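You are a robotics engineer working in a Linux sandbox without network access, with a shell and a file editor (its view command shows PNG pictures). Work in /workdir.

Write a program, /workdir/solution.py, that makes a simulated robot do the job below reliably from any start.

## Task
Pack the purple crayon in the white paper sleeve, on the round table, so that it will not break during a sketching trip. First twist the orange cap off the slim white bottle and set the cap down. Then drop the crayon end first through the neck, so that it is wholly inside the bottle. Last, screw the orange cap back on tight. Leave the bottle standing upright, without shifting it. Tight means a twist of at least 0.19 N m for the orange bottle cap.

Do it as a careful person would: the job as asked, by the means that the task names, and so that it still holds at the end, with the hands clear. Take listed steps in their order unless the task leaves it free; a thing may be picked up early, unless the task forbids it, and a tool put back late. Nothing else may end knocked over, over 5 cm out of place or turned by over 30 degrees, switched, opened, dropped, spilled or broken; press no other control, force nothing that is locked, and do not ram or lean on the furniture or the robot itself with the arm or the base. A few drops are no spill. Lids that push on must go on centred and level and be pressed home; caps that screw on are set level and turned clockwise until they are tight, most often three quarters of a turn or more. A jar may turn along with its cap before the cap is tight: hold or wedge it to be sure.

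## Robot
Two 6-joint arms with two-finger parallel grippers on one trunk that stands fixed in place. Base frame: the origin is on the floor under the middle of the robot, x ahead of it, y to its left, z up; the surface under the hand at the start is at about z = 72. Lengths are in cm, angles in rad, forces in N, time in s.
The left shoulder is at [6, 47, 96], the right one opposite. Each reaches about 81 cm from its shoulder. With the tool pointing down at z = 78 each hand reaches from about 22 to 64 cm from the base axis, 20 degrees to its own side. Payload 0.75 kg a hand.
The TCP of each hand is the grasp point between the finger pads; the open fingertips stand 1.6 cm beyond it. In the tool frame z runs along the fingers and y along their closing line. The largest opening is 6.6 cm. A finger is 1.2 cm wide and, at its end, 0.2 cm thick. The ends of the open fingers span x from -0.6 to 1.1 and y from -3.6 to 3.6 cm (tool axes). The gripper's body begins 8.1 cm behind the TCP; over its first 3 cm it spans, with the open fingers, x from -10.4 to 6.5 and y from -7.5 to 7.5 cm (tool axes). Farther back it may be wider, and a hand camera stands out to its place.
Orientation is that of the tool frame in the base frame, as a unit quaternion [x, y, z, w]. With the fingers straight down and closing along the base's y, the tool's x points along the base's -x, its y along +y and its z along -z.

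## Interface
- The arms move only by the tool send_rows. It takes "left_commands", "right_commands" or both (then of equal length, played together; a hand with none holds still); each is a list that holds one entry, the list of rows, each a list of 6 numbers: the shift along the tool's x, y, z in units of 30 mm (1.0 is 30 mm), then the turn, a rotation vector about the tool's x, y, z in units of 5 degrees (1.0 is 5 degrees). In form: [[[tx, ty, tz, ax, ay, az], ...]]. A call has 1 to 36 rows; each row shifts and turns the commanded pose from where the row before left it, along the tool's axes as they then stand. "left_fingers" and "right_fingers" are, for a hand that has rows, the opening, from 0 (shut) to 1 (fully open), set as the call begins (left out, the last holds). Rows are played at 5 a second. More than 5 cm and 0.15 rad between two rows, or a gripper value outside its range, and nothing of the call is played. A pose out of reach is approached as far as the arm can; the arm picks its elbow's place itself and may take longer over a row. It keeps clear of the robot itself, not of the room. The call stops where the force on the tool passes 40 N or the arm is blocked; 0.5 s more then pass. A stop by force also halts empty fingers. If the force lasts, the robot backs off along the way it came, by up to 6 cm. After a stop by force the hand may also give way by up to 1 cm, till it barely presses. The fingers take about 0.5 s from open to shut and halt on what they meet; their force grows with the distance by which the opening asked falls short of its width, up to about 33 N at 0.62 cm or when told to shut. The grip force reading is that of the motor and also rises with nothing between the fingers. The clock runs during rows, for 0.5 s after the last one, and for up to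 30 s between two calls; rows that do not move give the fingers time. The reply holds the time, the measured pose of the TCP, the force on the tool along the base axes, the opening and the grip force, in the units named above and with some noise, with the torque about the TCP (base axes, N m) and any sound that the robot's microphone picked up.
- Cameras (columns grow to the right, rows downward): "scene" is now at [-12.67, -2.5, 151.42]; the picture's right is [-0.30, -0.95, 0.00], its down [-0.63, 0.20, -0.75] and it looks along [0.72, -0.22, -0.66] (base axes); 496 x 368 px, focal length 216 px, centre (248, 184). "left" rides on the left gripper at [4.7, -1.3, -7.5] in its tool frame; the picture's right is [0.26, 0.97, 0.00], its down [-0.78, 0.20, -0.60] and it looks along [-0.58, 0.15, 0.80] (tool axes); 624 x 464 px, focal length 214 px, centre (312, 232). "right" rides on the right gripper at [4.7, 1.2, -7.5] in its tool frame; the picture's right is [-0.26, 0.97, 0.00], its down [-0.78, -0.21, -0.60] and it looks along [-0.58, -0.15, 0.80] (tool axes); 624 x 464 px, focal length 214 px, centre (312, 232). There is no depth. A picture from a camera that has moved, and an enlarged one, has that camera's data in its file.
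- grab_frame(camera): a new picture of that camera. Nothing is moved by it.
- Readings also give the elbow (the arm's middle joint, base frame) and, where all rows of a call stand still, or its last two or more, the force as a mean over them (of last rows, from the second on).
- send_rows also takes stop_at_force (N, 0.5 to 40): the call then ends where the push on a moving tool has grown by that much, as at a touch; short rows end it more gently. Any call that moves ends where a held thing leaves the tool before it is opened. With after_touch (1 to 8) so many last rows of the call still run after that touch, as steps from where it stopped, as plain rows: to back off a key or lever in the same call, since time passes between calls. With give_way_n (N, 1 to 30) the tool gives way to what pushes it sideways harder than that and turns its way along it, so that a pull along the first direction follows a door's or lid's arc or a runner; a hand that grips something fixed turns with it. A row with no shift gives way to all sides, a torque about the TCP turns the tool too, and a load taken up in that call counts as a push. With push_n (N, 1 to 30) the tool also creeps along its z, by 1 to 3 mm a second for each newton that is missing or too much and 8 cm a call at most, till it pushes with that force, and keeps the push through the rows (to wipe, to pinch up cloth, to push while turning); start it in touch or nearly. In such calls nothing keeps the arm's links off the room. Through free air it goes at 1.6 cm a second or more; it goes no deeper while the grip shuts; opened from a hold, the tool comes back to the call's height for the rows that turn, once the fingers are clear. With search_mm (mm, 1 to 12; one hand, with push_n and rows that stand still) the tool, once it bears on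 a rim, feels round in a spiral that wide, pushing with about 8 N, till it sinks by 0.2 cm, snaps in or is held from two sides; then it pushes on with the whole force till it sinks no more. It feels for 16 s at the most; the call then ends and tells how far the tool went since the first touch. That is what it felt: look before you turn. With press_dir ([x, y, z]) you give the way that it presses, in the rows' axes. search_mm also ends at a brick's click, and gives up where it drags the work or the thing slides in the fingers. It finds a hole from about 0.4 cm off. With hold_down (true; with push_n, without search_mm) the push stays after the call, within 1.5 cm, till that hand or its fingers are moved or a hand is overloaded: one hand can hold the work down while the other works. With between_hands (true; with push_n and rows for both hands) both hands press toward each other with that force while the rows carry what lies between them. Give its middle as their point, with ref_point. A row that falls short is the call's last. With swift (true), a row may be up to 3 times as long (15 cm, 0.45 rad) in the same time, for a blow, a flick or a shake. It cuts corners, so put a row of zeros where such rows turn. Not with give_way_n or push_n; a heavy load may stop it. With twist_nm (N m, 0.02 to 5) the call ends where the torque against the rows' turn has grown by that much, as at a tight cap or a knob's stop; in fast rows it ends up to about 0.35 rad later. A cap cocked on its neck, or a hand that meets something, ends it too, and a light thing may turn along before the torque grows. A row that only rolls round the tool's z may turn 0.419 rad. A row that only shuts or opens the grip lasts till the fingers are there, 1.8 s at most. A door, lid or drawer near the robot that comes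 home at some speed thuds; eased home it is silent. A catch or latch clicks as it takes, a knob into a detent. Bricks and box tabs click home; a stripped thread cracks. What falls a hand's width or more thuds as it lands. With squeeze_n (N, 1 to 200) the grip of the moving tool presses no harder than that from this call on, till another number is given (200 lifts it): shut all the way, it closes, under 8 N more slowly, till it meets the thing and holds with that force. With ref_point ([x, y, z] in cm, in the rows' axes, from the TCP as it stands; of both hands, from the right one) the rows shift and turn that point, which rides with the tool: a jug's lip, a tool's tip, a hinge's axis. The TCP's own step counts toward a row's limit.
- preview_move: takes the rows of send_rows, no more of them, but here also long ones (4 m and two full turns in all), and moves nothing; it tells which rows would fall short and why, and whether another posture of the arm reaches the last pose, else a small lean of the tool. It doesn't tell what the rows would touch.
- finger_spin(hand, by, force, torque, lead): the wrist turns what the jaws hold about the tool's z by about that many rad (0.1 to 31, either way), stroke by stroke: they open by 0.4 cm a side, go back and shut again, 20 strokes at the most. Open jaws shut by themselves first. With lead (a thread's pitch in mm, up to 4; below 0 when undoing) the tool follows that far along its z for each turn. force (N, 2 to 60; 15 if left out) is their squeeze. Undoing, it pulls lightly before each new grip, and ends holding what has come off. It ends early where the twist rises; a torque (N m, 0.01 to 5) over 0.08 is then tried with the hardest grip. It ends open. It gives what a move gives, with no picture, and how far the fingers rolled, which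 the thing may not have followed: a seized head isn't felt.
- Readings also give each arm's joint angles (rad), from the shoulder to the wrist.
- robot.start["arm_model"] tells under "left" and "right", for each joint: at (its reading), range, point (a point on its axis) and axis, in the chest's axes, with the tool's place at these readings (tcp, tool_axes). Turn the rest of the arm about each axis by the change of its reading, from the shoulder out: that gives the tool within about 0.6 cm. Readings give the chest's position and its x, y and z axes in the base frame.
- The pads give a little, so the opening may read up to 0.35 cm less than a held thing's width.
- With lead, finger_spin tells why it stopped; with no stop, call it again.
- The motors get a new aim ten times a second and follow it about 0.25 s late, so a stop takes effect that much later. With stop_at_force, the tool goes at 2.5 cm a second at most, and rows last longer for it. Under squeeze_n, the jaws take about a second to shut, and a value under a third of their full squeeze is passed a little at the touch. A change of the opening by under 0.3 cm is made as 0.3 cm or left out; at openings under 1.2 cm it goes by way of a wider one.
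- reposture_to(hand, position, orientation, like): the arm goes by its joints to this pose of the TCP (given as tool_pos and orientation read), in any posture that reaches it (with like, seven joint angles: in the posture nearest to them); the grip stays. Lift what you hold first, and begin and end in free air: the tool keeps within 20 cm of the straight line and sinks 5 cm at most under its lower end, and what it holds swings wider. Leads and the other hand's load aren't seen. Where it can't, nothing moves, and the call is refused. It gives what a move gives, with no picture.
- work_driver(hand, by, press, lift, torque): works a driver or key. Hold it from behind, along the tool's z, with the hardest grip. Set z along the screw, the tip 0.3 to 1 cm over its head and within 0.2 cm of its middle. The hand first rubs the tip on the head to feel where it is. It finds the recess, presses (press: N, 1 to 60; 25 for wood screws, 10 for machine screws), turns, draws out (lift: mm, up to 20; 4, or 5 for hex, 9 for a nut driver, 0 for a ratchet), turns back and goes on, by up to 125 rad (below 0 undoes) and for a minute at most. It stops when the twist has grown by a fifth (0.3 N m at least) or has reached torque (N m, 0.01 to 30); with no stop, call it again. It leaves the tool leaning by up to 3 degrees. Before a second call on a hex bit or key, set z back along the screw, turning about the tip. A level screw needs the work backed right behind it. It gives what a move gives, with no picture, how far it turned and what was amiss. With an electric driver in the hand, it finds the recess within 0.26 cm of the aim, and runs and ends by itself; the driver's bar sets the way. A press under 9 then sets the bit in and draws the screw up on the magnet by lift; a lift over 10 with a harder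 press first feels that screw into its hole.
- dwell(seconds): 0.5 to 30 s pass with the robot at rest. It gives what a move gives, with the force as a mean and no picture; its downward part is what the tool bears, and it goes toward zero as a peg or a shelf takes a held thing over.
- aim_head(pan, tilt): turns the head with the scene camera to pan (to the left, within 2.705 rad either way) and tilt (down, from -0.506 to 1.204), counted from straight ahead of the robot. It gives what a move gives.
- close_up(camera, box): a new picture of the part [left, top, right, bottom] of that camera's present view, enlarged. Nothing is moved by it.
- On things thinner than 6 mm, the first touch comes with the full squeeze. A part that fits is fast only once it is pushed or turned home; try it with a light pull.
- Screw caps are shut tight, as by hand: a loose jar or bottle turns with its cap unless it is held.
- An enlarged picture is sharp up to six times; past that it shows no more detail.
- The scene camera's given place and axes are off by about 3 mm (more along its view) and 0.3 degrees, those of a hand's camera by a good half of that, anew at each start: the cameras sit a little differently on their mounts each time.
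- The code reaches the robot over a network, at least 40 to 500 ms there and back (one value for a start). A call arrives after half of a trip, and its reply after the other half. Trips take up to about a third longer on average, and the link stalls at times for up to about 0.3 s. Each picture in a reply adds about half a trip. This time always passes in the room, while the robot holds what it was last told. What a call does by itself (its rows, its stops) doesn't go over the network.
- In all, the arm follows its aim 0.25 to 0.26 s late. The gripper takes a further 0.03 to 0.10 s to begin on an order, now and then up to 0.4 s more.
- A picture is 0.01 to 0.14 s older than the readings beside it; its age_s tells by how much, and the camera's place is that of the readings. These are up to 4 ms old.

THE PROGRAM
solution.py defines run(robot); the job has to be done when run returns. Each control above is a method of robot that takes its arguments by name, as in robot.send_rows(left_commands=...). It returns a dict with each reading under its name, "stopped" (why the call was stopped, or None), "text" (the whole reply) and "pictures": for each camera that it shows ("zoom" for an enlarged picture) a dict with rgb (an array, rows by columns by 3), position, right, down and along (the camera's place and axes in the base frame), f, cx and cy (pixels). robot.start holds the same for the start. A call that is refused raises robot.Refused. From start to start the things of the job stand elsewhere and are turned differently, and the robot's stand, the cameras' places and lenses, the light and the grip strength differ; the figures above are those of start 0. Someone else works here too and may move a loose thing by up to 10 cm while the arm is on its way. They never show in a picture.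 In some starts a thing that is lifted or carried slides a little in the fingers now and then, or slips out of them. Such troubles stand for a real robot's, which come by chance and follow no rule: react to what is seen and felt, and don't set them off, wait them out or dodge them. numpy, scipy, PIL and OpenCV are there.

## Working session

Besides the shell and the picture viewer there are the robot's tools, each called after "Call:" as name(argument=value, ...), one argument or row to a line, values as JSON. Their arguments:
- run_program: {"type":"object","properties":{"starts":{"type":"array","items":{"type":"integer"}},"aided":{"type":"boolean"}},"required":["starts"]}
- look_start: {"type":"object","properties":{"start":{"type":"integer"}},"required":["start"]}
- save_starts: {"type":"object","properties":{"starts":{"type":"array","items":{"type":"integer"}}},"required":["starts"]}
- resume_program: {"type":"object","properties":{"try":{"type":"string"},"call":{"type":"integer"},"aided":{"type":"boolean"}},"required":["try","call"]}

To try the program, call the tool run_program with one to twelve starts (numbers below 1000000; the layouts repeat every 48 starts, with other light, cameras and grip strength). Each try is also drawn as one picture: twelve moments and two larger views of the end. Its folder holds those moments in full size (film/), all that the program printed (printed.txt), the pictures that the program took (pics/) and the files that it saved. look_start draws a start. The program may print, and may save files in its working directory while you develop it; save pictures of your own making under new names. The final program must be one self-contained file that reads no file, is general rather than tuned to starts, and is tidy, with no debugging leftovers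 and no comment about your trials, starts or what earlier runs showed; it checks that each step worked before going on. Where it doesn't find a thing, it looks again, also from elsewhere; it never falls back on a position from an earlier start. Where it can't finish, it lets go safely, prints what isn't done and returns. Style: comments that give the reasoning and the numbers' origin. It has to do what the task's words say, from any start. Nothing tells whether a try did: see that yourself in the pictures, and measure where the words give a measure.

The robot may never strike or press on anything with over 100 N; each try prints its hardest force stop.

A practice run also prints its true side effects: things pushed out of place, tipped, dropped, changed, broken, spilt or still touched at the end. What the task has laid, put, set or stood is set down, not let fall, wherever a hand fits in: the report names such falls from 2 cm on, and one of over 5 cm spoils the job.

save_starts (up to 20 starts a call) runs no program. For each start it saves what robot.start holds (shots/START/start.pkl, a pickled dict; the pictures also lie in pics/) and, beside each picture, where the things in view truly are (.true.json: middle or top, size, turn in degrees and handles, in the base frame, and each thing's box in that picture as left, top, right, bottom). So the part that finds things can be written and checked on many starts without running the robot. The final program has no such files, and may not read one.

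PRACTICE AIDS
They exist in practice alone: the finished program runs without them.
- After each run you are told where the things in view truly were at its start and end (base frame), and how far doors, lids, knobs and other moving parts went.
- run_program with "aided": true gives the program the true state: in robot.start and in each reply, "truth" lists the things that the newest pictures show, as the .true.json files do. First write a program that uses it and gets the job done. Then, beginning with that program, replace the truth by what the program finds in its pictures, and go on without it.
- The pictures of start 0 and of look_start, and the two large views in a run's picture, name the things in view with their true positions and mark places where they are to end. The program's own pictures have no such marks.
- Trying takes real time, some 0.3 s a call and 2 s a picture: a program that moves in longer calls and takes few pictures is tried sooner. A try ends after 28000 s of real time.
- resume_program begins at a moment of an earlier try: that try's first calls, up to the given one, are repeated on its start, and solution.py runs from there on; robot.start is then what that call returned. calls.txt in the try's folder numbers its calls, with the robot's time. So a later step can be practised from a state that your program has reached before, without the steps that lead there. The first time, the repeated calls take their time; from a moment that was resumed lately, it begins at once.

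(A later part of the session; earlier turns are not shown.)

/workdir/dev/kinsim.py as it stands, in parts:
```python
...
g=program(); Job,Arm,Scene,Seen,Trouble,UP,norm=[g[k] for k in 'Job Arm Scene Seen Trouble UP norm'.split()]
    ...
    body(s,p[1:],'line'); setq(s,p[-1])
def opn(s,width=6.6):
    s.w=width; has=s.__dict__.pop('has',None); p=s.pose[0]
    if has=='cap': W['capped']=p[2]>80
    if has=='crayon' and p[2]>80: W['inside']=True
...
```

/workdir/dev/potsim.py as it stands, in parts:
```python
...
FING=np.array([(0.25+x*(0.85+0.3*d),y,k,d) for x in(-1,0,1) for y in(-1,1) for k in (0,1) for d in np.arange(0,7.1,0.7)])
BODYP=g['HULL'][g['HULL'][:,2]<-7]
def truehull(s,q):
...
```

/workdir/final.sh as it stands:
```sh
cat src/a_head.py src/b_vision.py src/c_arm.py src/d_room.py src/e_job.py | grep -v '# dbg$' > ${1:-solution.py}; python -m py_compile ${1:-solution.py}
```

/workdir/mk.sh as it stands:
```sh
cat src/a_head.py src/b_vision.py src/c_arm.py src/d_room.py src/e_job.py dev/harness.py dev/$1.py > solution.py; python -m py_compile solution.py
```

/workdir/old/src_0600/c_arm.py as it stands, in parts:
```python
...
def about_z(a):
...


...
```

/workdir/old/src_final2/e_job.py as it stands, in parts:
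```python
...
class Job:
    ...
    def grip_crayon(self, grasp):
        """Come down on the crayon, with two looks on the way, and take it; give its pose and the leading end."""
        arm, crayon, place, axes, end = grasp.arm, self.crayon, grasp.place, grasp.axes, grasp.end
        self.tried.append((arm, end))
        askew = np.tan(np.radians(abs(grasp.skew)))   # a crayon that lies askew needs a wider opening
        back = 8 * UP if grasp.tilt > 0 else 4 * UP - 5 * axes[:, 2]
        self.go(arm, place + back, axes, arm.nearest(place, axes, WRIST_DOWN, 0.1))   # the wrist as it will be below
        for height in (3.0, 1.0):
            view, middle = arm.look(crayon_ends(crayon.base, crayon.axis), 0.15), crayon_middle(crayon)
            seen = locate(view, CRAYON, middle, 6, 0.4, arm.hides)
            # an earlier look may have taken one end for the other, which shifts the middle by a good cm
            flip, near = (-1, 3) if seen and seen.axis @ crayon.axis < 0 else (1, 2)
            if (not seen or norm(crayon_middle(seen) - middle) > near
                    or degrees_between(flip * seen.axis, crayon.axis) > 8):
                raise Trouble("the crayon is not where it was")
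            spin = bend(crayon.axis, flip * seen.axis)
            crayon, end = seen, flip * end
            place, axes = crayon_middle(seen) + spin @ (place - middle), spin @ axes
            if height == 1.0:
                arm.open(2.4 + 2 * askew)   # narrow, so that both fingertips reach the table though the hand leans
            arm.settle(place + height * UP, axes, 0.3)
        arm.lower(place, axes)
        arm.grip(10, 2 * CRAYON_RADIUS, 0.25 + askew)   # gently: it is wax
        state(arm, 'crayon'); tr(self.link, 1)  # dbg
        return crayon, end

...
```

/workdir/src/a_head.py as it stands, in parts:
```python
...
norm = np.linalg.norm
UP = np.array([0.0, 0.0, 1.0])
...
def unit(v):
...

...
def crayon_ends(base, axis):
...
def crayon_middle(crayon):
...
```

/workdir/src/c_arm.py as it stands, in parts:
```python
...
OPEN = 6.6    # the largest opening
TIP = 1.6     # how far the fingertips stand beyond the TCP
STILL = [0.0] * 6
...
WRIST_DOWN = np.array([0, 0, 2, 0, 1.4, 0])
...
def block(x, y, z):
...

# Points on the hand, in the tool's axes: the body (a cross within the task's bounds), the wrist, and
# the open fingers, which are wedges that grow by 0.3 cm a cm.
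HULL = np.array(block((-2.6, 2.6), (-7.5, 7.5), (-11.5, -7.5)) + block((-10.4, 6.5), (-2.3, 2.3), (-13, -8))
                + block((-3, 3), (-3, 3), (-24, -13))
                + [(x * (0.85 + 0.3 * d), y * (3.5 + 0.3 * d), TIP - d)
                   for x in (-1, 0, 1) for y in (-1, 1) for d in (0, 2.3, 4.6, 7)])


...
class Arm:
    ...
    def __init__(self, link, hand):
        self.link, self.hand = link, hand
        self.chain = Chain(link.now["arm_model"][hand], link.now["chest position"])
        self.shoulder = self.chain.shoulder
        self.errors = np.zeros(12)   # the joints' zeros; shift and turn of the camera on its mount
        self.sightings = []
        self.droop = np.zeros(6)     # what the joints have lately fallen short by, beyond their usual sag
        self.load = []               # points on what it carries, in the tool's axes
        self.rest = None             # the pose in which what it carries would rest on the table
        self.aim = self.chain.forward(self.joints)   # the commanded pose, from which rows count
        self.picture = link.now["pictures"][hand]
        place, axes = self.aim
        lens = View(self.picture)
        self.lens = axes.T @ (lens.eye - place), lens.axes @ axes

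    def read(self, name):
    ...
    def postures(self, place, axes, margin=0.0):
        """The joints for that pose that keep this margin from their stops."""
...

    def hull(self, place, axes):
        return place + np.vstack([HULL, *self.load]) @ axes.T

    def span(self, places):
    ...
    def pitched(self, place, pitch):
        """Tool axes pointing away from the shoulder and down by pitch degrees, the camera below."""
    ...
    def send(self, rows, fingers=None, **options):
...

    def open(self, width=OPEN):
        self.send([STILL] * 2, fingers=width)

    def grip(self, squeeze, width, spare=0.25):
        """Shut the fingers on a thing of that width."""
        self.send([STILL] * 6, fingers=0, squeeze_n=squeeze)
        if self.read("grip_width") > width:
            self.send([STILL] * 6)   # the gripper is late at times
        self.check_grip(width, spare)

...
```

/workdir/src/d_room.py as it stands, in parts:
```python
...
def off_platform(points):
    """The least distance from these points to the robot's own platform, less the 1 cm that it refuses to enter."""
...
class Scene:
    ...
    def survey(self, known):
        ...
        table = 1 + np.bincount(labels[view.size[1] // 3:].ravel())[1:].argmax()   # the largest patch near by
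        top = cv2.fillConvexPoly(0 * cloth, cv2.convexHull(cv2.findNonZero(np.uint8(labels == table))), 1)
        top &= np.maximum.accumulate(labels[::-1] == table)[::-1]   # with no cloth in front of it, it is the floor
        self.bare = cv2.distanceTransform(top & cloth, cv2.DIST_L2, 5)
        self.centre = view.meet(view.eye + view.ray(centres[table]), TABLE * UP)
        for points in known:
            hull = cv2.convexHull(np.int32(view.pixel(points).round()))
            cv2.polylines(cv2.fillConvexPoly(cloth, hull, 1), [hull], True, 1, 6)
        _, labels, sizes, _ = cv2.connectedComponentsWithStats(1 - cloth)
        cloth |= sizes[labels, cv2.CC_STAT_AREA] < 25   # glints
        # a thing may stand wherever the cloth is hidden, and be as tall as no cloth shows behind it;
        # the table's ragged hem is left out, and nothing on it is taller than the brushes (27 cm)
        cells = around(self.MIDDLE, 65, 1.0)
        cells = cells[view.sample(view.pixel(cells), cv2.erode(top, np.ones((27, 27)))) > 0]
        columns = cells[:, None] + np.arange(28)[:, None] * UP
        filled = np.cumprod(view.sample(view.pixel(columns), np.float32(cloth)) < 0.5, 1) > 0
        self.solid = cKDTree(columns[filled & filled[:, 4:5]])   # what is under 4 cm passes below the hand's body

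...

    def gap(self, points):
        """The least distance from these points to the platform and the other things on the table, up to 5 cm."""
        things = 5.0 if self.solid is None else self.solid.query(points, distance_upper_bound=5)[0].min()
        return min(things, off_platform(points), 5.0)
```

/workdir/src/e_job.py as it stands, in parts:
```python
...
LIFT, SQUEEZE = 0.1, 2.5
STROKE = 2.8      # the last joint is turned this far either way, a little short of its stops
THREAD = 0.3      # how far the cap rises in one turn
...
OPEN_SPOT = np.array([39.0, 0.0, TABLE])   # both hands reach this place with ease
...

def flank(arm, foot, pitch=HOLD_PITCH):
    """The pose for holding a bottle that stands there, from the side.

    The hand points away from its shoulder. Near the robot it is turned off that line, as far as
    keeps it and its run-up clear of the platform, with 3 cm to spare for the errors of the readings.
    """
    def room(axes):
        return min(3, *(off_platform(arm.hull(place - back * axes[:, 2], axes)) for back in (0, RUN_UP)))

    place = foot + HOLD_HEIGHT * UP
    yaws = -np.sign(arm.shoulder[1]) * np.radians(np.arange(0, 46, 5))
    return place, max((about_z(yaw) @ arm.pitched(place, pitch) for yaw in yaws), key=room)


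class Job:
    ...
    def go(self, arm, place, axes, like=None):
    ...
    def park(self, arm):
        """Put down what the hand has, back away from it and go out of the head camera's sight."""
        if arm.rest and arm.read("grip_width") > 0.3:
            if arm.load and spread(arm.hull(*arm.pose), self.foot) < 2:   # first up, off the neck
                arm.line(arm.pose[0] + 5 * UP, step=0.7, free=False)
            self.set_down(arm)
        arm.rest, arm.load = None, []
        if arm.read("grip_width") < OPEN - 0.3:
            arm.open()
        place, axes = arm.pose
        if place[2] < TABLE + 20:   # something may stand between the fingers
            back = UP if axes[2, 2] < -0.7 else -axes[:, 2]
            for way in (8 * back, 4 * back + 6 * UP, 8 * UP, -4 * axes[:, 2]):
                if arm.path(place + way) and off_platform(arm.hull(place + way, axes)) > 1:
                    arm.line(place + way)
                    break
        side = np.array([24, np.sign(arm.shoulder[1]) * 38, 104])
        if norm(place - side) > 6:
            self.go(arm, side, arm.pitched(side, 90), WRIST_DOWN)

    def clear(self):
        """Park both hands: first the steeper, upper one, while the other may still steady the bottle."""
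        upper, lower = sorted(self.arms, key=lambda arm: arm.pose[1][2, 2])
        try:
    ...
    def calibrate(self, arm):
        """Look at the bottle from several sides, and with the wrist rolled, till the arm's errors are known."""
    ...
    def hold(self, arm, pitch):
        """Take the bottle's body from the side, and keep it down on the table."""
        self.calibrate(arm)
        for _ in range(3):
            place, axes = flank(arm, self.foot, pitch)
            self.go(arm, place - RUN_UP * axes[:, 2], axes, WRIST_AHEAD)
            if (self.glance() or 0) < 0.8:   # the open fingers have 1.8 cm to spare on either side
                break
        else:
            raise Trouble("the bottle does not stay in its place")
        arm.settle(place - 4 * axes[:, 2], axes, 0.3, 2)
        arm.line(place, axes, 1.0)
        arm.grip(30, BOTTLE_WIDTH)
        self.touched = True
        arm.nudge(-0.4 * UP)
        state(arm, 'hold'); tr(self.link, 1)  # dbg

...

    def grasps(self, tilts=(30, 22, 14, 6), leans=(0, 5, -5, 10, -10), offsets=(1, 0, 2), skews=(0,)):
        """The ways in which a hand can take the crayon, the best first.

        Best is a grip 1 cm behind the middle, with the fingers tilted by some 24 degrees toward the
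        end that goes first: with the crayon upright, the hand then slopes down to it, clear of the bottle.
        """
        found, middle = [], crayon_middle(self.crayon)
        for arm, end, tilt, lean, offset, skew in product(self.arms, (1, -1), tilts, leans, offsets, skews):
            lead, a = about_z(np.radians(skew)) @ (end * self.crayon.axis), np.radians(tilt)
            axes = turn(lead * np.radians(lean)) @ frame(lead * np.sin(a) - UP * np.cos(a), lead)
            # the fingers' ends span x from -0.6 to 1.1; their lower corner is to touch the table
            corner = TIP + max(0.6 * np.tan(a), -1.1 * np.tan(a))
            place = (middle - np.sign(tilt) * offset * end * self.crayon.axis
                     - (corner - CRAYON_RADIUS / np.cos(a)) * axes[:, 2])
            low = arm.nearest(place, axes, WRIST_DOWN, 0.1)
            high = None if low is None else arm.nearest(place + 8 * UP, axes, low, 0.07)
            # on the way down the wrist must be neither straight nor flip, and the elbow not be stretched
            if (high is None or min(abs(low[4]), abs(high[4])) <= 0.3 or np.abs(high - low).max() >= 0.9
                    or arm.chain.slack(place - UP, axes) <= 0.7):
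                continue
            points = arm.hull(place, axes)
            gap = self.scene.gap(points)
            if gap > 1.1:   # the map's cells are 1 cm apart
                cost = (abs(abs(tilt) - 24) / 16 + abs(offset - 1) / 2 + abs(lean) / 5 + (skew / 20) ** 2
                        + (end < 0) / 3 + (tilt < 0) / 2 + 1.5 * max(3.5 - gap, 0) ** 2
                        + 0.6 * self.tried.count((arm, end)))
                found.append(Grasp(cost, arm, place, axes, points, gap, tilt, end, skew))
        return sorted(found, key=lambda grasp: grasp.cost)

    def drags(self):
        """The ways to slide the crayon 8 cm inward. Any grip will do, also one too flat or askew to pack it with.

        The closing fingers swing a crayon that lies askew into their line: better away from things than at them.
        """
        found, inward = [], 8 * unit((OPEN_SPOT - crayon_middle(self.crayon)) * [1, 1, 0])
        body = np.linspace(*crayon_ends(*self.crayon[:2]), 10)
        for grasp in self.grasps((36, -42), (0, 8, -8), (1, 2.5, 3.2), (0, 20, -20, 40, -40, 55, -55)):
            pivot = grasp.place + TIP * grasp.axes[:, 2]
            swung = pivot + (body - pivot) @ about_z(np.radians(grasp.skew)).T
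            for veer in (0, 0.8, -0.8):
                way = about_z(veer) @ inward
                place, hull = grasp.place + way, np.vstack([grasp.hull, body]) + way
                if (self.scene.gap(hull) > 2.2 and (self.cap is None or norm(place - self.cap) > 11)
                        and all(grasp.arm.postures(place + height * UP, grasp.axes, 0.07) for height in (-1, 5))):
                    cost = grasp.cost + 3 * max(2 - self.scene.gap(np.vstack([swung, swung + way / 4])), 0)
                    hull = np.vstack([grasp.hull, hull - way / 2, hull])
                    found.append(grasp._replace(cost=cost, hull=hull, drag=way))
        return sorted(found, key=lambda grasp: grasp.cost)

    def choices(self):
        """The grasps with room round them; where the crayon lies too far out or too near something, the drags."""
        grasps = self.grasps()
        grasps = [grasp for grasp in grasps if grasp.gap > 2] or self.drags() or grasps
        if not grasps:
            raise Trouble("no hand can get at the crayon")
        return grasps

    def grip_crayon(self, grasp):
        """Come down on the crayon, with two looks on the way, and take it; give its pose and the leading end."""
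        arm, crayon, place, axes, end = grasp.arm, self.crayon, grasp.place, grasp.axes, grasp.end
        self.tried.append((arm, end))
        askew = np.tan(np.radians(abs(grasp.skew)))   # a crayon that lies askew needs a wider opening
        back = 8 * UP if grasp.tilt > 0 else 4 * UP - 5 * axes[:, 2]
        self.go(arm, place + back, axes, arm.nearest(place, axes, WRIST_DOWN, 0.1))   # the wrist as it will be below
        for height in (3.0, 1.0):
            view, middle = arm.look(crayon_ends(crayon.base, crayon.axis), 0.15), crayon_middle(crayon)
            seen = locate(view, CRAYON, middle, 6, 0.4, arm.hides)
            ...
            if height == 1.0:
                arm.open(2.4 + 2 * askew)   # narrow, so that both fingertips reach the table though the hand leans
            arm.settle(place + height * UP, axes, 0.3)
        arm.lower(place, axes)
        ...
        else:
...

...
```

```bash
cd /workdir && cp old/src_final2/e_job.py src/e_job.py && python - <<'E'
def edit(p,*pairs):
    s=open(p).read()
    for old,new in pairs:
        assert s.count(old)==1,(s.count(old),old)
        s=s.replace(old,new)
    open(p,'w').write(s)
edit('src/c_arm.py',
('''# Points on the hand, in the tool's axes: the body (a cross within the task's bounds), the wrist, and
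# the open fingers, which are wedges that grow by 0.3 cm a cm.
HULL = np.array(block((-2.6, 2.6), (-7.5, 7.5), (-11.5, -7.5)) + block((-10.4, 6.5), (-2.3, 2.3), (-13, -8))
                + block((-3, 3), (-3, 3), (-24, -13))
                + [(x * (0.85 + 0.3 * d), y * (3.5 + 0.3 * d), TIP - d)
                   for x in (-1, 0, 1) for y in (-1, 1) for d in (0, 2.3, 4.6, 7)])
''','''@cache
def hand_points(opening):
    """Points on the hand, in the tool's axes.

    They stand for the body (a cross within the task's bounds), the wrist, and the fingers, which
    are wedges that grow by 0.3 cm a cm.
    """
    return np.array(block((-2.6, 2.6), (-7.5, 7.5), (-11.5, -7.5)) + block((-10.4, 6.5), (-2.3, 2.3), (-13, -8))
                    + block((-3, 3), (-3, 3), (-24, -13))
                    + [(x * (0.85 + 0.3 * d), y * (opening / 2 + 0.2 + 0.3 * d), TIP - d)
                       for x in (-1, 0, 1) for y in (-1, 1) for d in (0, 2.3, 4.6, 7)])
'''),
('''        self.load = []               # points on what it carries, in the tool's axes
''','''        self.opening = OPEN          # the widest that the fingers may open where they are
        self.load = []               # points on what it carries, in the tool's axes
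'''),
('''    def hull(self, place, axes):
        return place + np.vstack([HULL, *self.load]) @ axes.T
''','''    def hull(self, place, axes, opening=None):
        return place + np.vstack([hand_points(opening or self.opening), *self.load]) @ axes.T
'''),
('''    def open(self, width=OPEN):
        self.send([STILL] * 2, fingers=width)
''','''    def open(self, width=None):
        self.send([STILL] * 2, fingers=width or self.opening)
'''),
('''        if self.read("grip_width") > width:
            self.send''','''        if self.read("grip_width") > width + spare - 0.25:
            self.send'''))
edit('src/d_room.py',
('''        _, labels, sizes, _ = cv2.connectedComponentsWithStats(1 - cloth)
''','''        cloth[red > 2.6] = 0   # redder than any known thing: the edge of something that stands right beside one
        _, labels, sizes, _ = cv2.connectedComponentsWithStats(1 - cloth)
'''),
('''    def gap(self, points):
        """The least distance from these points to the platform and the other things on the table, up to 5 cm."""
        things = 5.0 if self.solid is None else self.solid.query(points, distance_upper_bound=5)[0].min()
        return min(things, off_platform(points), 5.0)
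''','''    def gaps(self, points):
        """How far each of these points is from the other things on the table, up to 5 cm."""
        return np.minimum(5.0 if self.solid is None else self.solid.query(points, distance_upper_bound=5)[0], 5.0)

    def gap(self, points):
        """The least distance from these points to those things and to the platform."""
        return min(self.gaps(points).min(), off_platform(points))
'''))
s=open('src/e_job.py').read()
a=s.index("    def drags(self):"); b=s.index("    def choices(self):")
edit('src/e_job.py',
(s[a:b],'''    def drags(self):
        """The ways to slide the crayon 8 cm inward. Any grip will do, also one too flat or askew to pack it with.

        The closing fingers swing a crayon that lies askew into their line, hard enough to lever away
        what it meets. So neither that swing nor the drag may take any part of it toward a thing near by.
        """
        found, inward = [], 8 * unit((OPEN_SPOT - crayon_middle(self.crayon)) * [1, 1, 0])
        body = np.linspace(*crayon_ends(*self.crayon[:2]), 10)
        needed = np.minimum(self.scene.gaps(body) - 0.2, 1.5)
        for grasp in self.grasps(DT, DL, (1, 2.5, 3.2), DS, True):
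            pivot = grasp.place + TIP * grasp.axes[:, 2]
            swung = pivot + (body - pivot) @ about_z(np.radians(grasp.skew)).T
            for veer in (0, 0.8, -0.8):
                way = about_z(veer) @ inward
                place, hull = grasp.place + way, np.vstack([grasp.hull, swung]) + way
                if (all(np.all(self.scene.gaps(swung + share * way) > needed) for share in (0, 0.2, 0.5))
                        and self.scene.gap(hull - 0.7 * way) > 1.1 and self.scene.gap(hull) > 2.2
                        and (self.cap is None or norm(place - self.cap) > 11)
                        and all(grasp.arm.postures(place + height * UP, grasp.axes, 0.07) for height in (-1, 5))):
                    found.append(grasp._replace(hull=np.vstack([grasp.hull, hull - way / 2, hull]), drag=way))
        return found

'''),
('''offsets=(1, 0, 2), skews=(0,)):
''','''offsets=(1, 0, 2), skews=(0,), slim=False):
'''),
('''            points = arm.hull(place, axes)
            gap = self.scene.gap(points)
            if gap > 1.1:''','''            points = arm.hull(place, axes, narrow(skew) if slim else OPEN)
            gap = self.scene.gap(points)
            if gap > 1.1:'''),
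('''def flank(arm''','''def narrow(skew):
    """A small opening that still goes round the crayon, though that lies askew by so many degrees."""
    return 2.4 + 2 * np.tan(np.radians(abs(skew)))


def flank(arm'''),
('''        askew = np.tan(np.radians(abs(grasp.skew)))   # a crayon that lies askew needs a wider opening
''',''),
('''                arm.open(2.4 + 2 * askew)   # narrow, so that both fingertips reach the table though the hand leans
''','''                arm.open(narrow(grasp.skew))   # so both fingertips reach the table though the hand leans
'''),
('''0.25 + askew)   # gently''','''0.25 + np.tan(np.radians(abs(grasp.skew))))   # gently'''),
('''        self.calibrate(arm)
        self.grip_crayon(grasp)
''','''        self.calibrate(arm)
        arm.opening = narrow(grasp.skew)   # till the hand is parked again, as something may stand close by
        arm.open()
        self.grip_crayon(grasp)
'''),
('''        if arm.read("grip_width") < OPEN - 0.3:
''','''        if arm.read("grip_width") < arm.opening - 0.3:
'''),
('''            self.go(arm, side, arm.pitched(side, 90), WRIST_DOWN)
''','''            self.go(arm, side, arm.pitched(side, 90), WRIST_DOWN)
        if arm.opening < OPEN:
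            arm.opening = OPEN
            arm.open()
'''),
("STROKE = 2.8 ","DT, DL, DS = (36, -42), (0, 8, -8), (0, 20, -20, 40, -40, 55, -55)\nSTROKE = 2.8 "))
edit('dev/kinsim.py',("def opn(s,width=6.6):\n    s.w=width;","def opn(s,width=None):\n    s.w=width or s.opening;"))
edit('dev/potsim.py',("BODYP=g['HULL'][g['HULL'][:,2]<-7]","BODYP=g['hand_points'](6.6); BODYP=BODYP[BODYP[:,2]<-7]\nexec(os.environ.get('SET',''),g)"))
E
time python dev/potsim.py 0 240 v 2>&1 | cut -c1-160 | tail -40
```

```text
BAD 10 L21 rel [ -1.4 -10.5] yaw -154 gap 3.8 hand 9.0  lever 9.0 ['pack: no hand can get at the crayon @pre']
OK  15 L27 rel [-4.8 -5.8] yaw -77 gap 0.9 hand -0.5 line:settle<grip_crayon<draw_in lever 1.1 ['grip+55', 'draw_in', 'grip-0']
OK  17 L5 rel [-8.7 -3.8] yaw -103 gap 2.6 hand 0.7 line:settle<grip_crayon<draw_in lever 2.6 ['grip+40', 'draw_in', 'grip-0']
OK  19 L47 rel [-7.4  1.6] yaw -126 gap 1.9 hand 0.2 line:settle<grip_crayon<draw_in lever 1.5 ['grip+20', 'draw_in', 'grip+0']
BAD 24 L27 rel [ -3.3 -12.3] yaw -77 gap 3.9 hand 9.0  lever 9.0 ['uncap: no hand can get at the crayon @pr']
BAD 30 L5 rel [-8.8 -4.5] yaw -103 gap 2.7 hand 5.5 swing:travel<go<grip_crayon lever 9.0 ['pack: no hand can get at the crayon @pre']
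BAD 32 L5 rel [-7.2 -4.5] yaw -103 gap 1.1 hand 4.7 swing:travel<go<grip_crayon lever 9.0 ['pack: no hand can get at the crayon @pre']
BAD 57 L27 rel [-5.7 -4.9] yaw -77 gap 1.6 hand 9.0  lever 9.0 ['uncap: no hand can get at the crayon @pr']
BAD 93 L5 rel [-7.3 -5.2] yaw -103 gap 1.2 hand 4.7 swing:travel<go<grip_crayon lever 9.0 ['pack: no hand can get at the crayon @pre']
BAD 96 L44 rel [-0.9 -7.3] yaw 140 gap 1.1 hand 5.4 swing:travel<go<grip_crayon lever 9.0 ['pack: no hand can get at the crayon @pre']
OK  97 L5 rel [-8.8 -4.7] yaw -103 gap 2.7 hand 0.5 line:settle<grip_crayon<draw_in lever 3.0 ['grip+40', 'draw_in', 'grip+0']
BAD 116 L27 rel [-4.  -9.5] yaw -77 gap 2.0 hand 9.0  lever 9.0 ['uncap: no hand can get at the crayon @pr']
OK  120 L27 rel [-5.5 -5.4] yaw -77 gap 1.5 hand -1.0 swing:travel<go<grip_crayon lever 1.1 ['grip+55', 'draw_in', 'grip-0']
OK  125 L27 rel [-7.1 -5.2] yaw -77 gap 3.0 hand 0.3 swing:travel<go<grip_crayon lever 1.5 ['grip+55', 'draw_in', 'grip+0']
BAD 151 L21 rel [ -0.8 -10.5] yaw -154 gap 4.0 hand 9.0  lever 9.0 ['pack: no hand can get at the crayon @pre']
BAD 160 L21 rel [ -0.5 -11. ] yaw -154 gap 4.6 hand 9.0  lever 9.0 ['pack: no hand can get at the crayon @pre']
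OK  171 L5 rel [-8.1 -3.2] yaw -103 gap 2.1 hand 0.4 line:settle<grip_crayon<draw_in lever 1.3 ['grip+40', 'draw_in', 'grip+0']
BAD 177 L5 rel [-7.3 -4.7] yaw -103 gap 1.2 hand 4.7 swing:travel<go<grip_crayon lever 9.0 ['pack: no hand can get at the crayon @pre']
OK  178 L27 rel [-6.8 -3.5] yaw -77 gap 2.3 hand 0.1 line:settle<grip_crayon<draw_in lever 2.0 ['grip+20', 'draw_in', 'grip+0']
BAD 197 L5 rel [-9.  -3.8] yaw -103 gap 3.0 hand 4.7 swing:travel<go<grip_crayon lever 9.0 ['pack: no hand can get at the crayon @pre']
BAD 200 L27 rel [-4.1 -8. ] yaw -77 gap 1.1 hand 9.0  lever 9.0 ['uncap: no hand can get at the crayon @pr']
BAD 214 L6 rel [ -2.2 -11. ] yaw 68 gap 1.7 hand 9.0  lever 9.0 ['pack: no hand can get at the crayon @pre']
BAD 239 L27 rel [-6.4 -5.6] yaw -77 gap 2.5 hand 9.0  lever 9.0 ['uncap: no hand can get at the crayon @pr']
cases 240 share of moves 0.061 unsolved 15 hand<0 2 hand<0.8 8 lever<0 0 any bad 19
real	1m59.135s
user	3m49.430s
sys	0m3.887s
```

```bash
cd /workdir && python - <<'E'
p='src/e_job.py'
s=open(p).read()
s=s.replace("            if gap > 1.1:   # the map's cells are 1 cm apart","            if gap > GM:   # the map's cells are 1 cm apart").replace("DT, DL, DS = ","GM = 1.1\nDT, DL, DS = ")
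open(p,'w').write(s)
E
for set in "GM=1.8" "GM=1.8;DT=(36,48,-42);DS=(0,10,-10,20,-20,40,-40,55,-55)" "GM=1.8;DL=(0,8,-8,16,-16);DT=(36,48,-42);DS=(0,10,-10,20,-20,40,-40,55,-55)"; do echo $set; SET="$set" python dev/potsim.py 0 240 | tail -1; done
```

```text
GM=1.8
cases 240 share of moves 0.061 unsolved 30 hand<0 0 hand<0.8 1 lever<0 0 any bad 30
GM=1.8;DT=(36,48,-42);DS=(0,10,-10,20,-20,40,-40,55,-55)
cases 240 share of moves 0.061 unsolved 23 hand<0 1 hand<0.8 5 lever<0 1 any bad 25
GM=1.8;DL=(0,8,-8,16,-16);DT=(36,48,-42);DS=(0,10,-10,20,-20,40,-40,55,-55)
cases 240 share of moves 0.061 unsolved 20 hand<0 2 hand<0.8 6 lever<0 1 any bad 23
```

```bash
cd /workdir && for set in "GM=1.5;DS=range(-60,61,10)" "GM=1.5;DS=range(-60,61,10);DL=(0,8,-8,16,-16)" "GM=1.5;DS=range(-60,61,10);DT=(36,-48,-36)"; do echo $set; SET="$set" python dev/potsim.py 0 240 | tail -1; done
```

```text
GM=1.5;DS=range(-60,61,10)
cases 240 share of moves 0.061 unsolved 17 hand<0 0 hand<0.8 2 lever<0 3 any bad 22
GM=1.5;DS=range(-60,61,10);DL=(0,8,-8,16,-16)
cases 240 share of moves 0.061 unsolved 14 hand<0 1 hand<0.8 3 lever<0 2 any bad 18
GM=1.5;DS=range(-60,61,10);DT=(36,-48,-36)
cases 240 share of moves 0.061 unsolved 12 hand<0 2 hand<0.8 4 lever<0 0 any bad 15
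```

```bash
cd /workdir && python - <<'E'
def edit(p,*pairs):
    s=open(p).read()
    for old,new in pairs:
        assert s.count(old)==1,(s.count(old),old)
        s=s.replace(old,new)
    open(p,'w').write(s)
edit('src/e_job.py',
("GM = 1.1\nDT, DL, DS = (36, -42), (0, 8, -8), (0, 20, -20, 40, -40, 55, -55)\n",""),
("            if gap > GM:   # the map's cells are 1 cm apart","            if gap > 1.5:   # the map's cells are 1 cm apart, and it knows of no overhang"),
("        for grasp in self.grasps(DT, DL, (1, 2.5, 3.2), DS, True):\n",
 "        skews = (0, 10, -10, 20, -20, 30, -30, 40, -40, 55, -55)\n"
 "        # tilted any more, the hand's body would come within 2 cm of the table\n"
 "        for grasp in self.grasps((36, -36, -45), (0, 8, -8), (1, 2.5, 3.2), skews, slim=True):\n"),
("self.scene.gap(hull - 0.7 * way) > 1.1","self.scene.gap(hull - 0.7 * way) > 1.5"))
E
python dev/potsim.py 0 240 v | cut -c1-150 | grep -v "^BAD"; sh mk.sh nearpot
```

```text
OK  5 L27 rel [-5.8 -0.7] yaw -77 gap 0.8 hand 0.9 line:settle<grip_crayon<draw_in lever -0.1 ['grip+10', 'draw_in', 'grip-0']
OK  106 L12 rel [ -3.1 -13.1] yaw -75 gap 4.6 hand 0.6 line:settle<grip_crayon<draw_in lever 5.4 ['grip+55', 'draw_in', 'grip+0']
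OK  120 L27 rel [-5.5 -5.4] yaw -77 gap 1.5 hand -1.0 swing:travel<go<grip_crayon lever 1.1 ['grip+55', 'draw_in', 'grip-0']
cases 240 share of moves 0.061 unsolved 17 hand<0 1 hand<0.8 2 lever<0 1 any bad 19
```

Call:
resume_program(
  try="runs/085_start239",
  call=137,
  aided=true,
)

```text
start 239: the program ran to its end; ended at 188 s after 32 calls; force stops 0; side effects: none; picture: runs/096_start239/film.png
truly, at the start (base frame, cm): empty varnish bottle middle [35.3, -22.6, 79.5], turned 114.0 degrees; crayon middle [50.3, 12.0, 72.4], turned -126.0 degrees; orange bottle cap middle [35.3, -22.6, 86.6], turned 114.0 degrees; white bottle cap middle [30.0, -40.0, 73.1], turned -135.0 degrees; narrow white paintbrush middle [62.2, 11.1, 79.2], turned -157.0 degrees; black round paintbrush middle [67.0, 8.5, 84.4], turned -153.0 degrees; capped round paintbrush middle [68.4, 10.0, 85.7], turned -147.0 degrees; wide white paintbrush middle [65.2, 11.2, 79.3], turned -138.0 degrees; wide orange flat paintbrush middle [65.4, 18.1, 83.9], turned -107.0 degrees; fine round paintbrush middle [67.3, 9.6, 83.2], turned -130.0 degrees
truly, at the end (base frame, cm): empty varnish bottle middle [35.4, -19.5, 79.5], turned 117.0 degrees; crayon middle [56.9, 13.7, 72.4], turned -135.0 degrees; white bottle cap middle [30.0, -40.0, 73.1], turned -135.0 degrees; water tub middle [39.7, -59.0, 78.2], turned -153.0 degrees; orange bottle cap middle [45.9, -33.1, 73.2], turned 103.0 degrees
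```

Call:
resume_program(
  try="runs/085_start239",
  call=115,
  aided=true,
)

```text
start 239: the program ran to its end; ended at 160 s after 32 calls; force stops 0; side effects: none; picture: runs/097_start239/film.png
truly, at the start (base frame, cm): empty varnish bottle middle [35.3, -22.6, 79.5], turned 114.0 degrees; crayon middle [50.3, 12.0, 72.4], turned -126.0 degrees; orange bottle cap middle [35.3, -22.6, 86.6], turned 114.0 degrees; white bottle cap middle [30.0, -40.0, 73.1], turned -135.0 degrees; narrow white paintbrush middle [62.2, 11.1, 79.2], turned -157.0 degrees; black round paintbrush middle [67.0, 8.5, 84.4], turned -153.0 degrees; capped round paintbrush middle [68.4, 10.0, 85.7], turned -147.0 degrees; wide white paintbrush middle [65.2, 11.2, 79.3], turned -138.0 degrees; wide orange flat paintbrush middle [65.4, 18.1, 83.9], turned -107.0 degrees; fine round paintbrush middle [67.3, 9.6, 83.2], turned -130.0 degrees
truly, at the end (base frame, cm): empty varnish bottle middle [35.4, -19.5, 79.5], turned 117.0 degrees; crayon middle [57.1, 14.7, 72.4], turned -125.0 degrees; white bottle cap middle [30.0, -40.0, 73.1], turned -135.0 degrees; water tub middle [39.7, -59.0, 78.2], turned -153.0 degrees; orange bottle cap middle [45.9, -33.1, 73.2], turned 103.0 degrees
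```

```bash
cd /workdir && for d in $(ls -d runs/* | tail -2); do echo $d; grep -E "POT|draw in|gripped|prepare|stopped|CRASH|Error" $d/dbg.txt | cut -c1-190; done
```

```text
runs/096_start239
   POT [('crayon', [56.9, 13.7, 72.4], -135.0, 108)]
prepare: no hand can get at the crayon
prepare: no hand can get at the crayon
prepare: no hand can get at the crayon
prepare: no hand can get at the crayon
prepare: no hand can get at the crayon
   POT [('crayon', [56.9, 13.7, 72.4], -135.0, 108)]
runs/097_start239
   POT [('crayon', [57.1, 14.7, 72.4], -125.0, 135)]
prepare: no hand can get at the crayon
prepare: no hand can get at the crayon
prepare: no hand can get at the crayon
prepare: no hand can get at the crayon
prepare: no hand can get at the crayon
   POT [('crayon', [57.1, 14.7, 72.4], -125.0, 135)]
```

```bash
cd /workdir && ls && md5sum old/solution_final2.py solution.py && wc -l src/*.py && cat mk.sh final.sh && ls runs | tail -20
```

```text
__pycache__
dev
final.sh
lay.py
m.png
m2.png
m_010_start17.png
m_010_start19.png
mk.sh
mont.py
old
pics
runs
shots
solution.py
src
start0
386e3cd696c03ccfa531d4f4d4e8593b  old/solution_final2.py
89d423ffbdd81fc71cdfa7da6fd00bc6  solution.py
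  109 src/a_head.py
  309 src/b_vision.py
  362 src/c_arm.py
   87 src/d_room.py
  846 src/e_job.py
 1713 total
cat src/a_head.py src/b_vision.py src/c_arm.py src/d_room.py src/e_job.py dev/harness.py dev/$1.py > solution.py; python -m py_compile solution.py
cat src/a_head.py src/b_vision.py src/c_arm.py src/d_room.py src/e_job.py | grep -v '# dbg$' > ${1:-solution.py}; python -m py_compile ${1:-solution.py}
085_start224
085_start229
085_start236
085_start239
085_start243
085_start250
085_start257
086_start219
086_start239
087_start239
088_start239
089_start239
090_start239
091_start239
092_start219
093_start219
094_start239
095_start239
096_start239
097_start239
```

```bash
cd /workdir && diff -r old/src_final2 src
```

```text
diff -r old/src_final2/c_arm.py src/c_arm.py
17,22c17,27
< # Points on the hand, in the tool's axes: the body (a cross within the task's bounds), the wrist, and
< # the open fingers, which are wedges that grow by 0.3 cm a cm.
< HULL = np.array(block((-2.6, 2.6), (-7.5, 7.5), (-11.5, -7.5)) + block((-10.4, 6.5), (-2.3, 2.3), (-13, -8))
<                 + block((-3, 3), (-3, 3), (-24, -13))
<                 + [(x * (0.85 + 0.3 * d), y * (3.5 + 0.3 * d), TIP - d)
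<                    for x in (-1, 0, 1) for y in (-1, 1) for d in (0, 2.3, 4.6, 7)])
---
> @cache
> def hand_points(opening):
>     """Points on the hand, in the tool's axes.
> 
>     They stand for the body (a cross within the task's bounds), the wrist, and the fingers, which
>     are wedges that grow by 0.3 cm a cm.
>     """
>     return np.array(block((-2.6, 2.6), (-7.5, 7.5), (-11.5, -7.5)) + block((-10.4, 6.5), (-2.3, 2.3), (-13, -8))
>                     + block((-3, 3), (-3, 3), (-24, -13))
>                     + [(x * (0.85 + 0.3 * d), y * (opening / 2 + 0.2 + 0.3 * d), TIP - d)
>                        for x in (-1, 0, 1) for y in (-1, 1) for d in (0, 2.3, 4.6, 7)])
106a112
>         self.opening = OPEN          # the widest that the fingers may open where they are
146,147c152,153
<     def hull(self, place, axes):
<         return place + np.vstack([HULL, *self.load]) @ axes.T
---
>     def hull(self, place, axes, opening=None):
>         return place + np.vstack([hand_points(opening or self.opening), *self.load]) @ axes.T
251,252c257,258
<     def open(self, width=OPEN):
<         self.send([STILL] * 2, fingers=width)
---
>     def open(self, width=None):
>         self.send([STILL] * 2, fingers=width or self.opening)
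257c263
<         if self.read("grip_width") > width:
---
>         if self.read("grip_width") > width + spare - 0.25:
diff -r old/src_final2/d_room.py src/d_room.py
64a65
>         cloth[red > 2.6] = 0   # redder than any known thing: the edge of something that stands right beside one
79a81,84
>     def gaps(self, points):
>         """How far each of these points is from the other things on the table, up to 5 cm."""
>         return np.minimum(5.0 if self.solid is None else self.solid.query(points, distance_upper_bound=5)[0], 5.0)
> 
81,83c86,87
<         """The least distance from these points to the platform and the other things on the table, up to 5 cm."""
<         things = 5.0 if self.solid is None else self.solid.query(points, distance_upper_bound=5)[0].min()
<         return min(things, off_platform(points), 5.0)
---
>         """The least distance from these points to those things and to the platform."""
>         return min(self.gaps(points).min(), off_platform(points))
diff -r old/src_final2/e_job.py src/e_job.py
27a28,32
> def narrow(skew):
>     """A small opening that still goes round the crayon, though that lies askew by so many degrees."""
>     return 2.4 + 2 * np.tan(np.radians(abs(skew)))
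> 
> 
131c136
<         if arm.read("grip_width") < OPEN - 0.3:
---
>         if arm.read("grip_width") < arm.opening - 0.3:
142a148,150
>         if arm.opening < OPEN:
>             arm.opening = OPEN
>             arm.open()
586c594
<     def grasps(self, tilts=(30, 22, 14, 6), leans=(0, 5, -5, 10, -10), offsets=(1, 0, 2), skews=(0,)):
---
>     def grasps(self, tilts=(30, 22, 14, 6), leans=(0, 5, -5, 10, -10), offsets=(1, 0, 2), skews=(0,), slim=False):
606c614
<             points = arm.hull(place, axes)
---
>             points = arm.hull(place, axes, narrow(skew) if slim else OPEN)
608c616
<             if gap > 1.1:   # the map's cells are 1 cm apart
---
>             if gap > 1.5:   # the map's cells are 1 cm apart, and it knows of no overhang
616c624,628
<         """The ways to slide the crayon 8 cm inward. Any grip will do, also one too flat or askew to pack it with."""
---
>         """The ways to slide the crayon 8 cm inward. Any grip will do, also one too flat or askew to pack it with.
> 
>         The closing fingers swing a crayon that lies askew into their line, hard enough to lever away
>         what it meets. So neither that swing nor the drag may take any part of it toward a thing near by.
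>         """
618,624c630,644
<         grasps = self.grasps((36, -42), (0, 8, -8), (1, 2.5, 3.2), (0, 20, -20, 40, -40, 55, -55))
<         for grasp, veer in product(grasps, (0, 0.8, -0.8)):
<             way = about_z(veer) @ inward
<             place, hull = grasp.place + way, np.vstack([grasp.hull, crayon_ends(*self.crayon[:2])]) + way
<             if (self.scene.gap(hull) > 2.2 and (self.cap is None or norm(place - self.cap) > 11)
<                     and all(grasp.arm.postures(place + height * UP, grasp.axes, 0.07) for height in (-1, 5))):
<                 found.append(grasp._replace(hull=np.vstack([grasp.hull, hull - way / 2, hull]), drag=way))
---
>         body = np.linspace(*crayon_ends(*self.crayon[:2]), 10)
>         needed = np.minimum(self.scene.gaps(body) - 0.2, 1.5)
>         skews = (0, 10, -10, 20, -20, 30, -30, 40, -40, 55, -55)
>         # tilted any more, the hand's body would come within 2 cm of the table
>         for grasp in self.grasps((36, -36, -45), (0, 8, -8), (1, 2.5, 3.2), skews, slim=True):
>             pivot = grasp.place + TIP * grasp.axes[:, 2]
>             swung = pivot + (body - pivot) @ about_z(np.radians(grasp.skew)).T
>             for veer in (0, 0.8, -0.8):
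>                 way = about_z(veer) @ inward
>                 place, hull = grasp.place + way, np.vstack([grasp.hull, swung]) + way
>                 if (all(np.all(self.scene.gaps(swung + share * way) > needed) for share in (0, 0.2, 0.5))
>                         and self.scene.gap(hull - 0.7 * way) > 1.5 and self.scene.gap(hull) > 2.2
>                         and (self.cap is None or norm(place - self.cap) > 11)
>                         and all(grasp.arm.postures(place + height * UP, grasp.axes, 0.07) for height in (-1, 5))):
>                     found.append(grasp._replace(hull=np.vstack([grasp.hull, hull - way / 2, hull]), drag=way))
639d658
<         askew = np.tan(np.radians(abs(grasp.skew)))   # a crayon that lies askew needs a wider opening
654c673
<                 arm.open(2.4 + 2 * askew)   # narrow, so that both fingertips reach the table though the hand leans
---
>                 arm.open(narrow(grasp.skew))   # so both fingertips reach the table though the hand leans
657c676
<         arm.grip(10, 2 * CRAYON_RADIUS, 0.25 + askew)   # gently: it is wax
---
>         arm.grip(10, 2 * CRAYON_RADIUS, 0.25 + np.tan(np.radians(abs(grasp.skew))))   # gently: it is wax
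665a685,686
>         arm.opening = narrow(grasp.skew)   # till the hand is parked again, as something may stand close by
>         arm.open()
```

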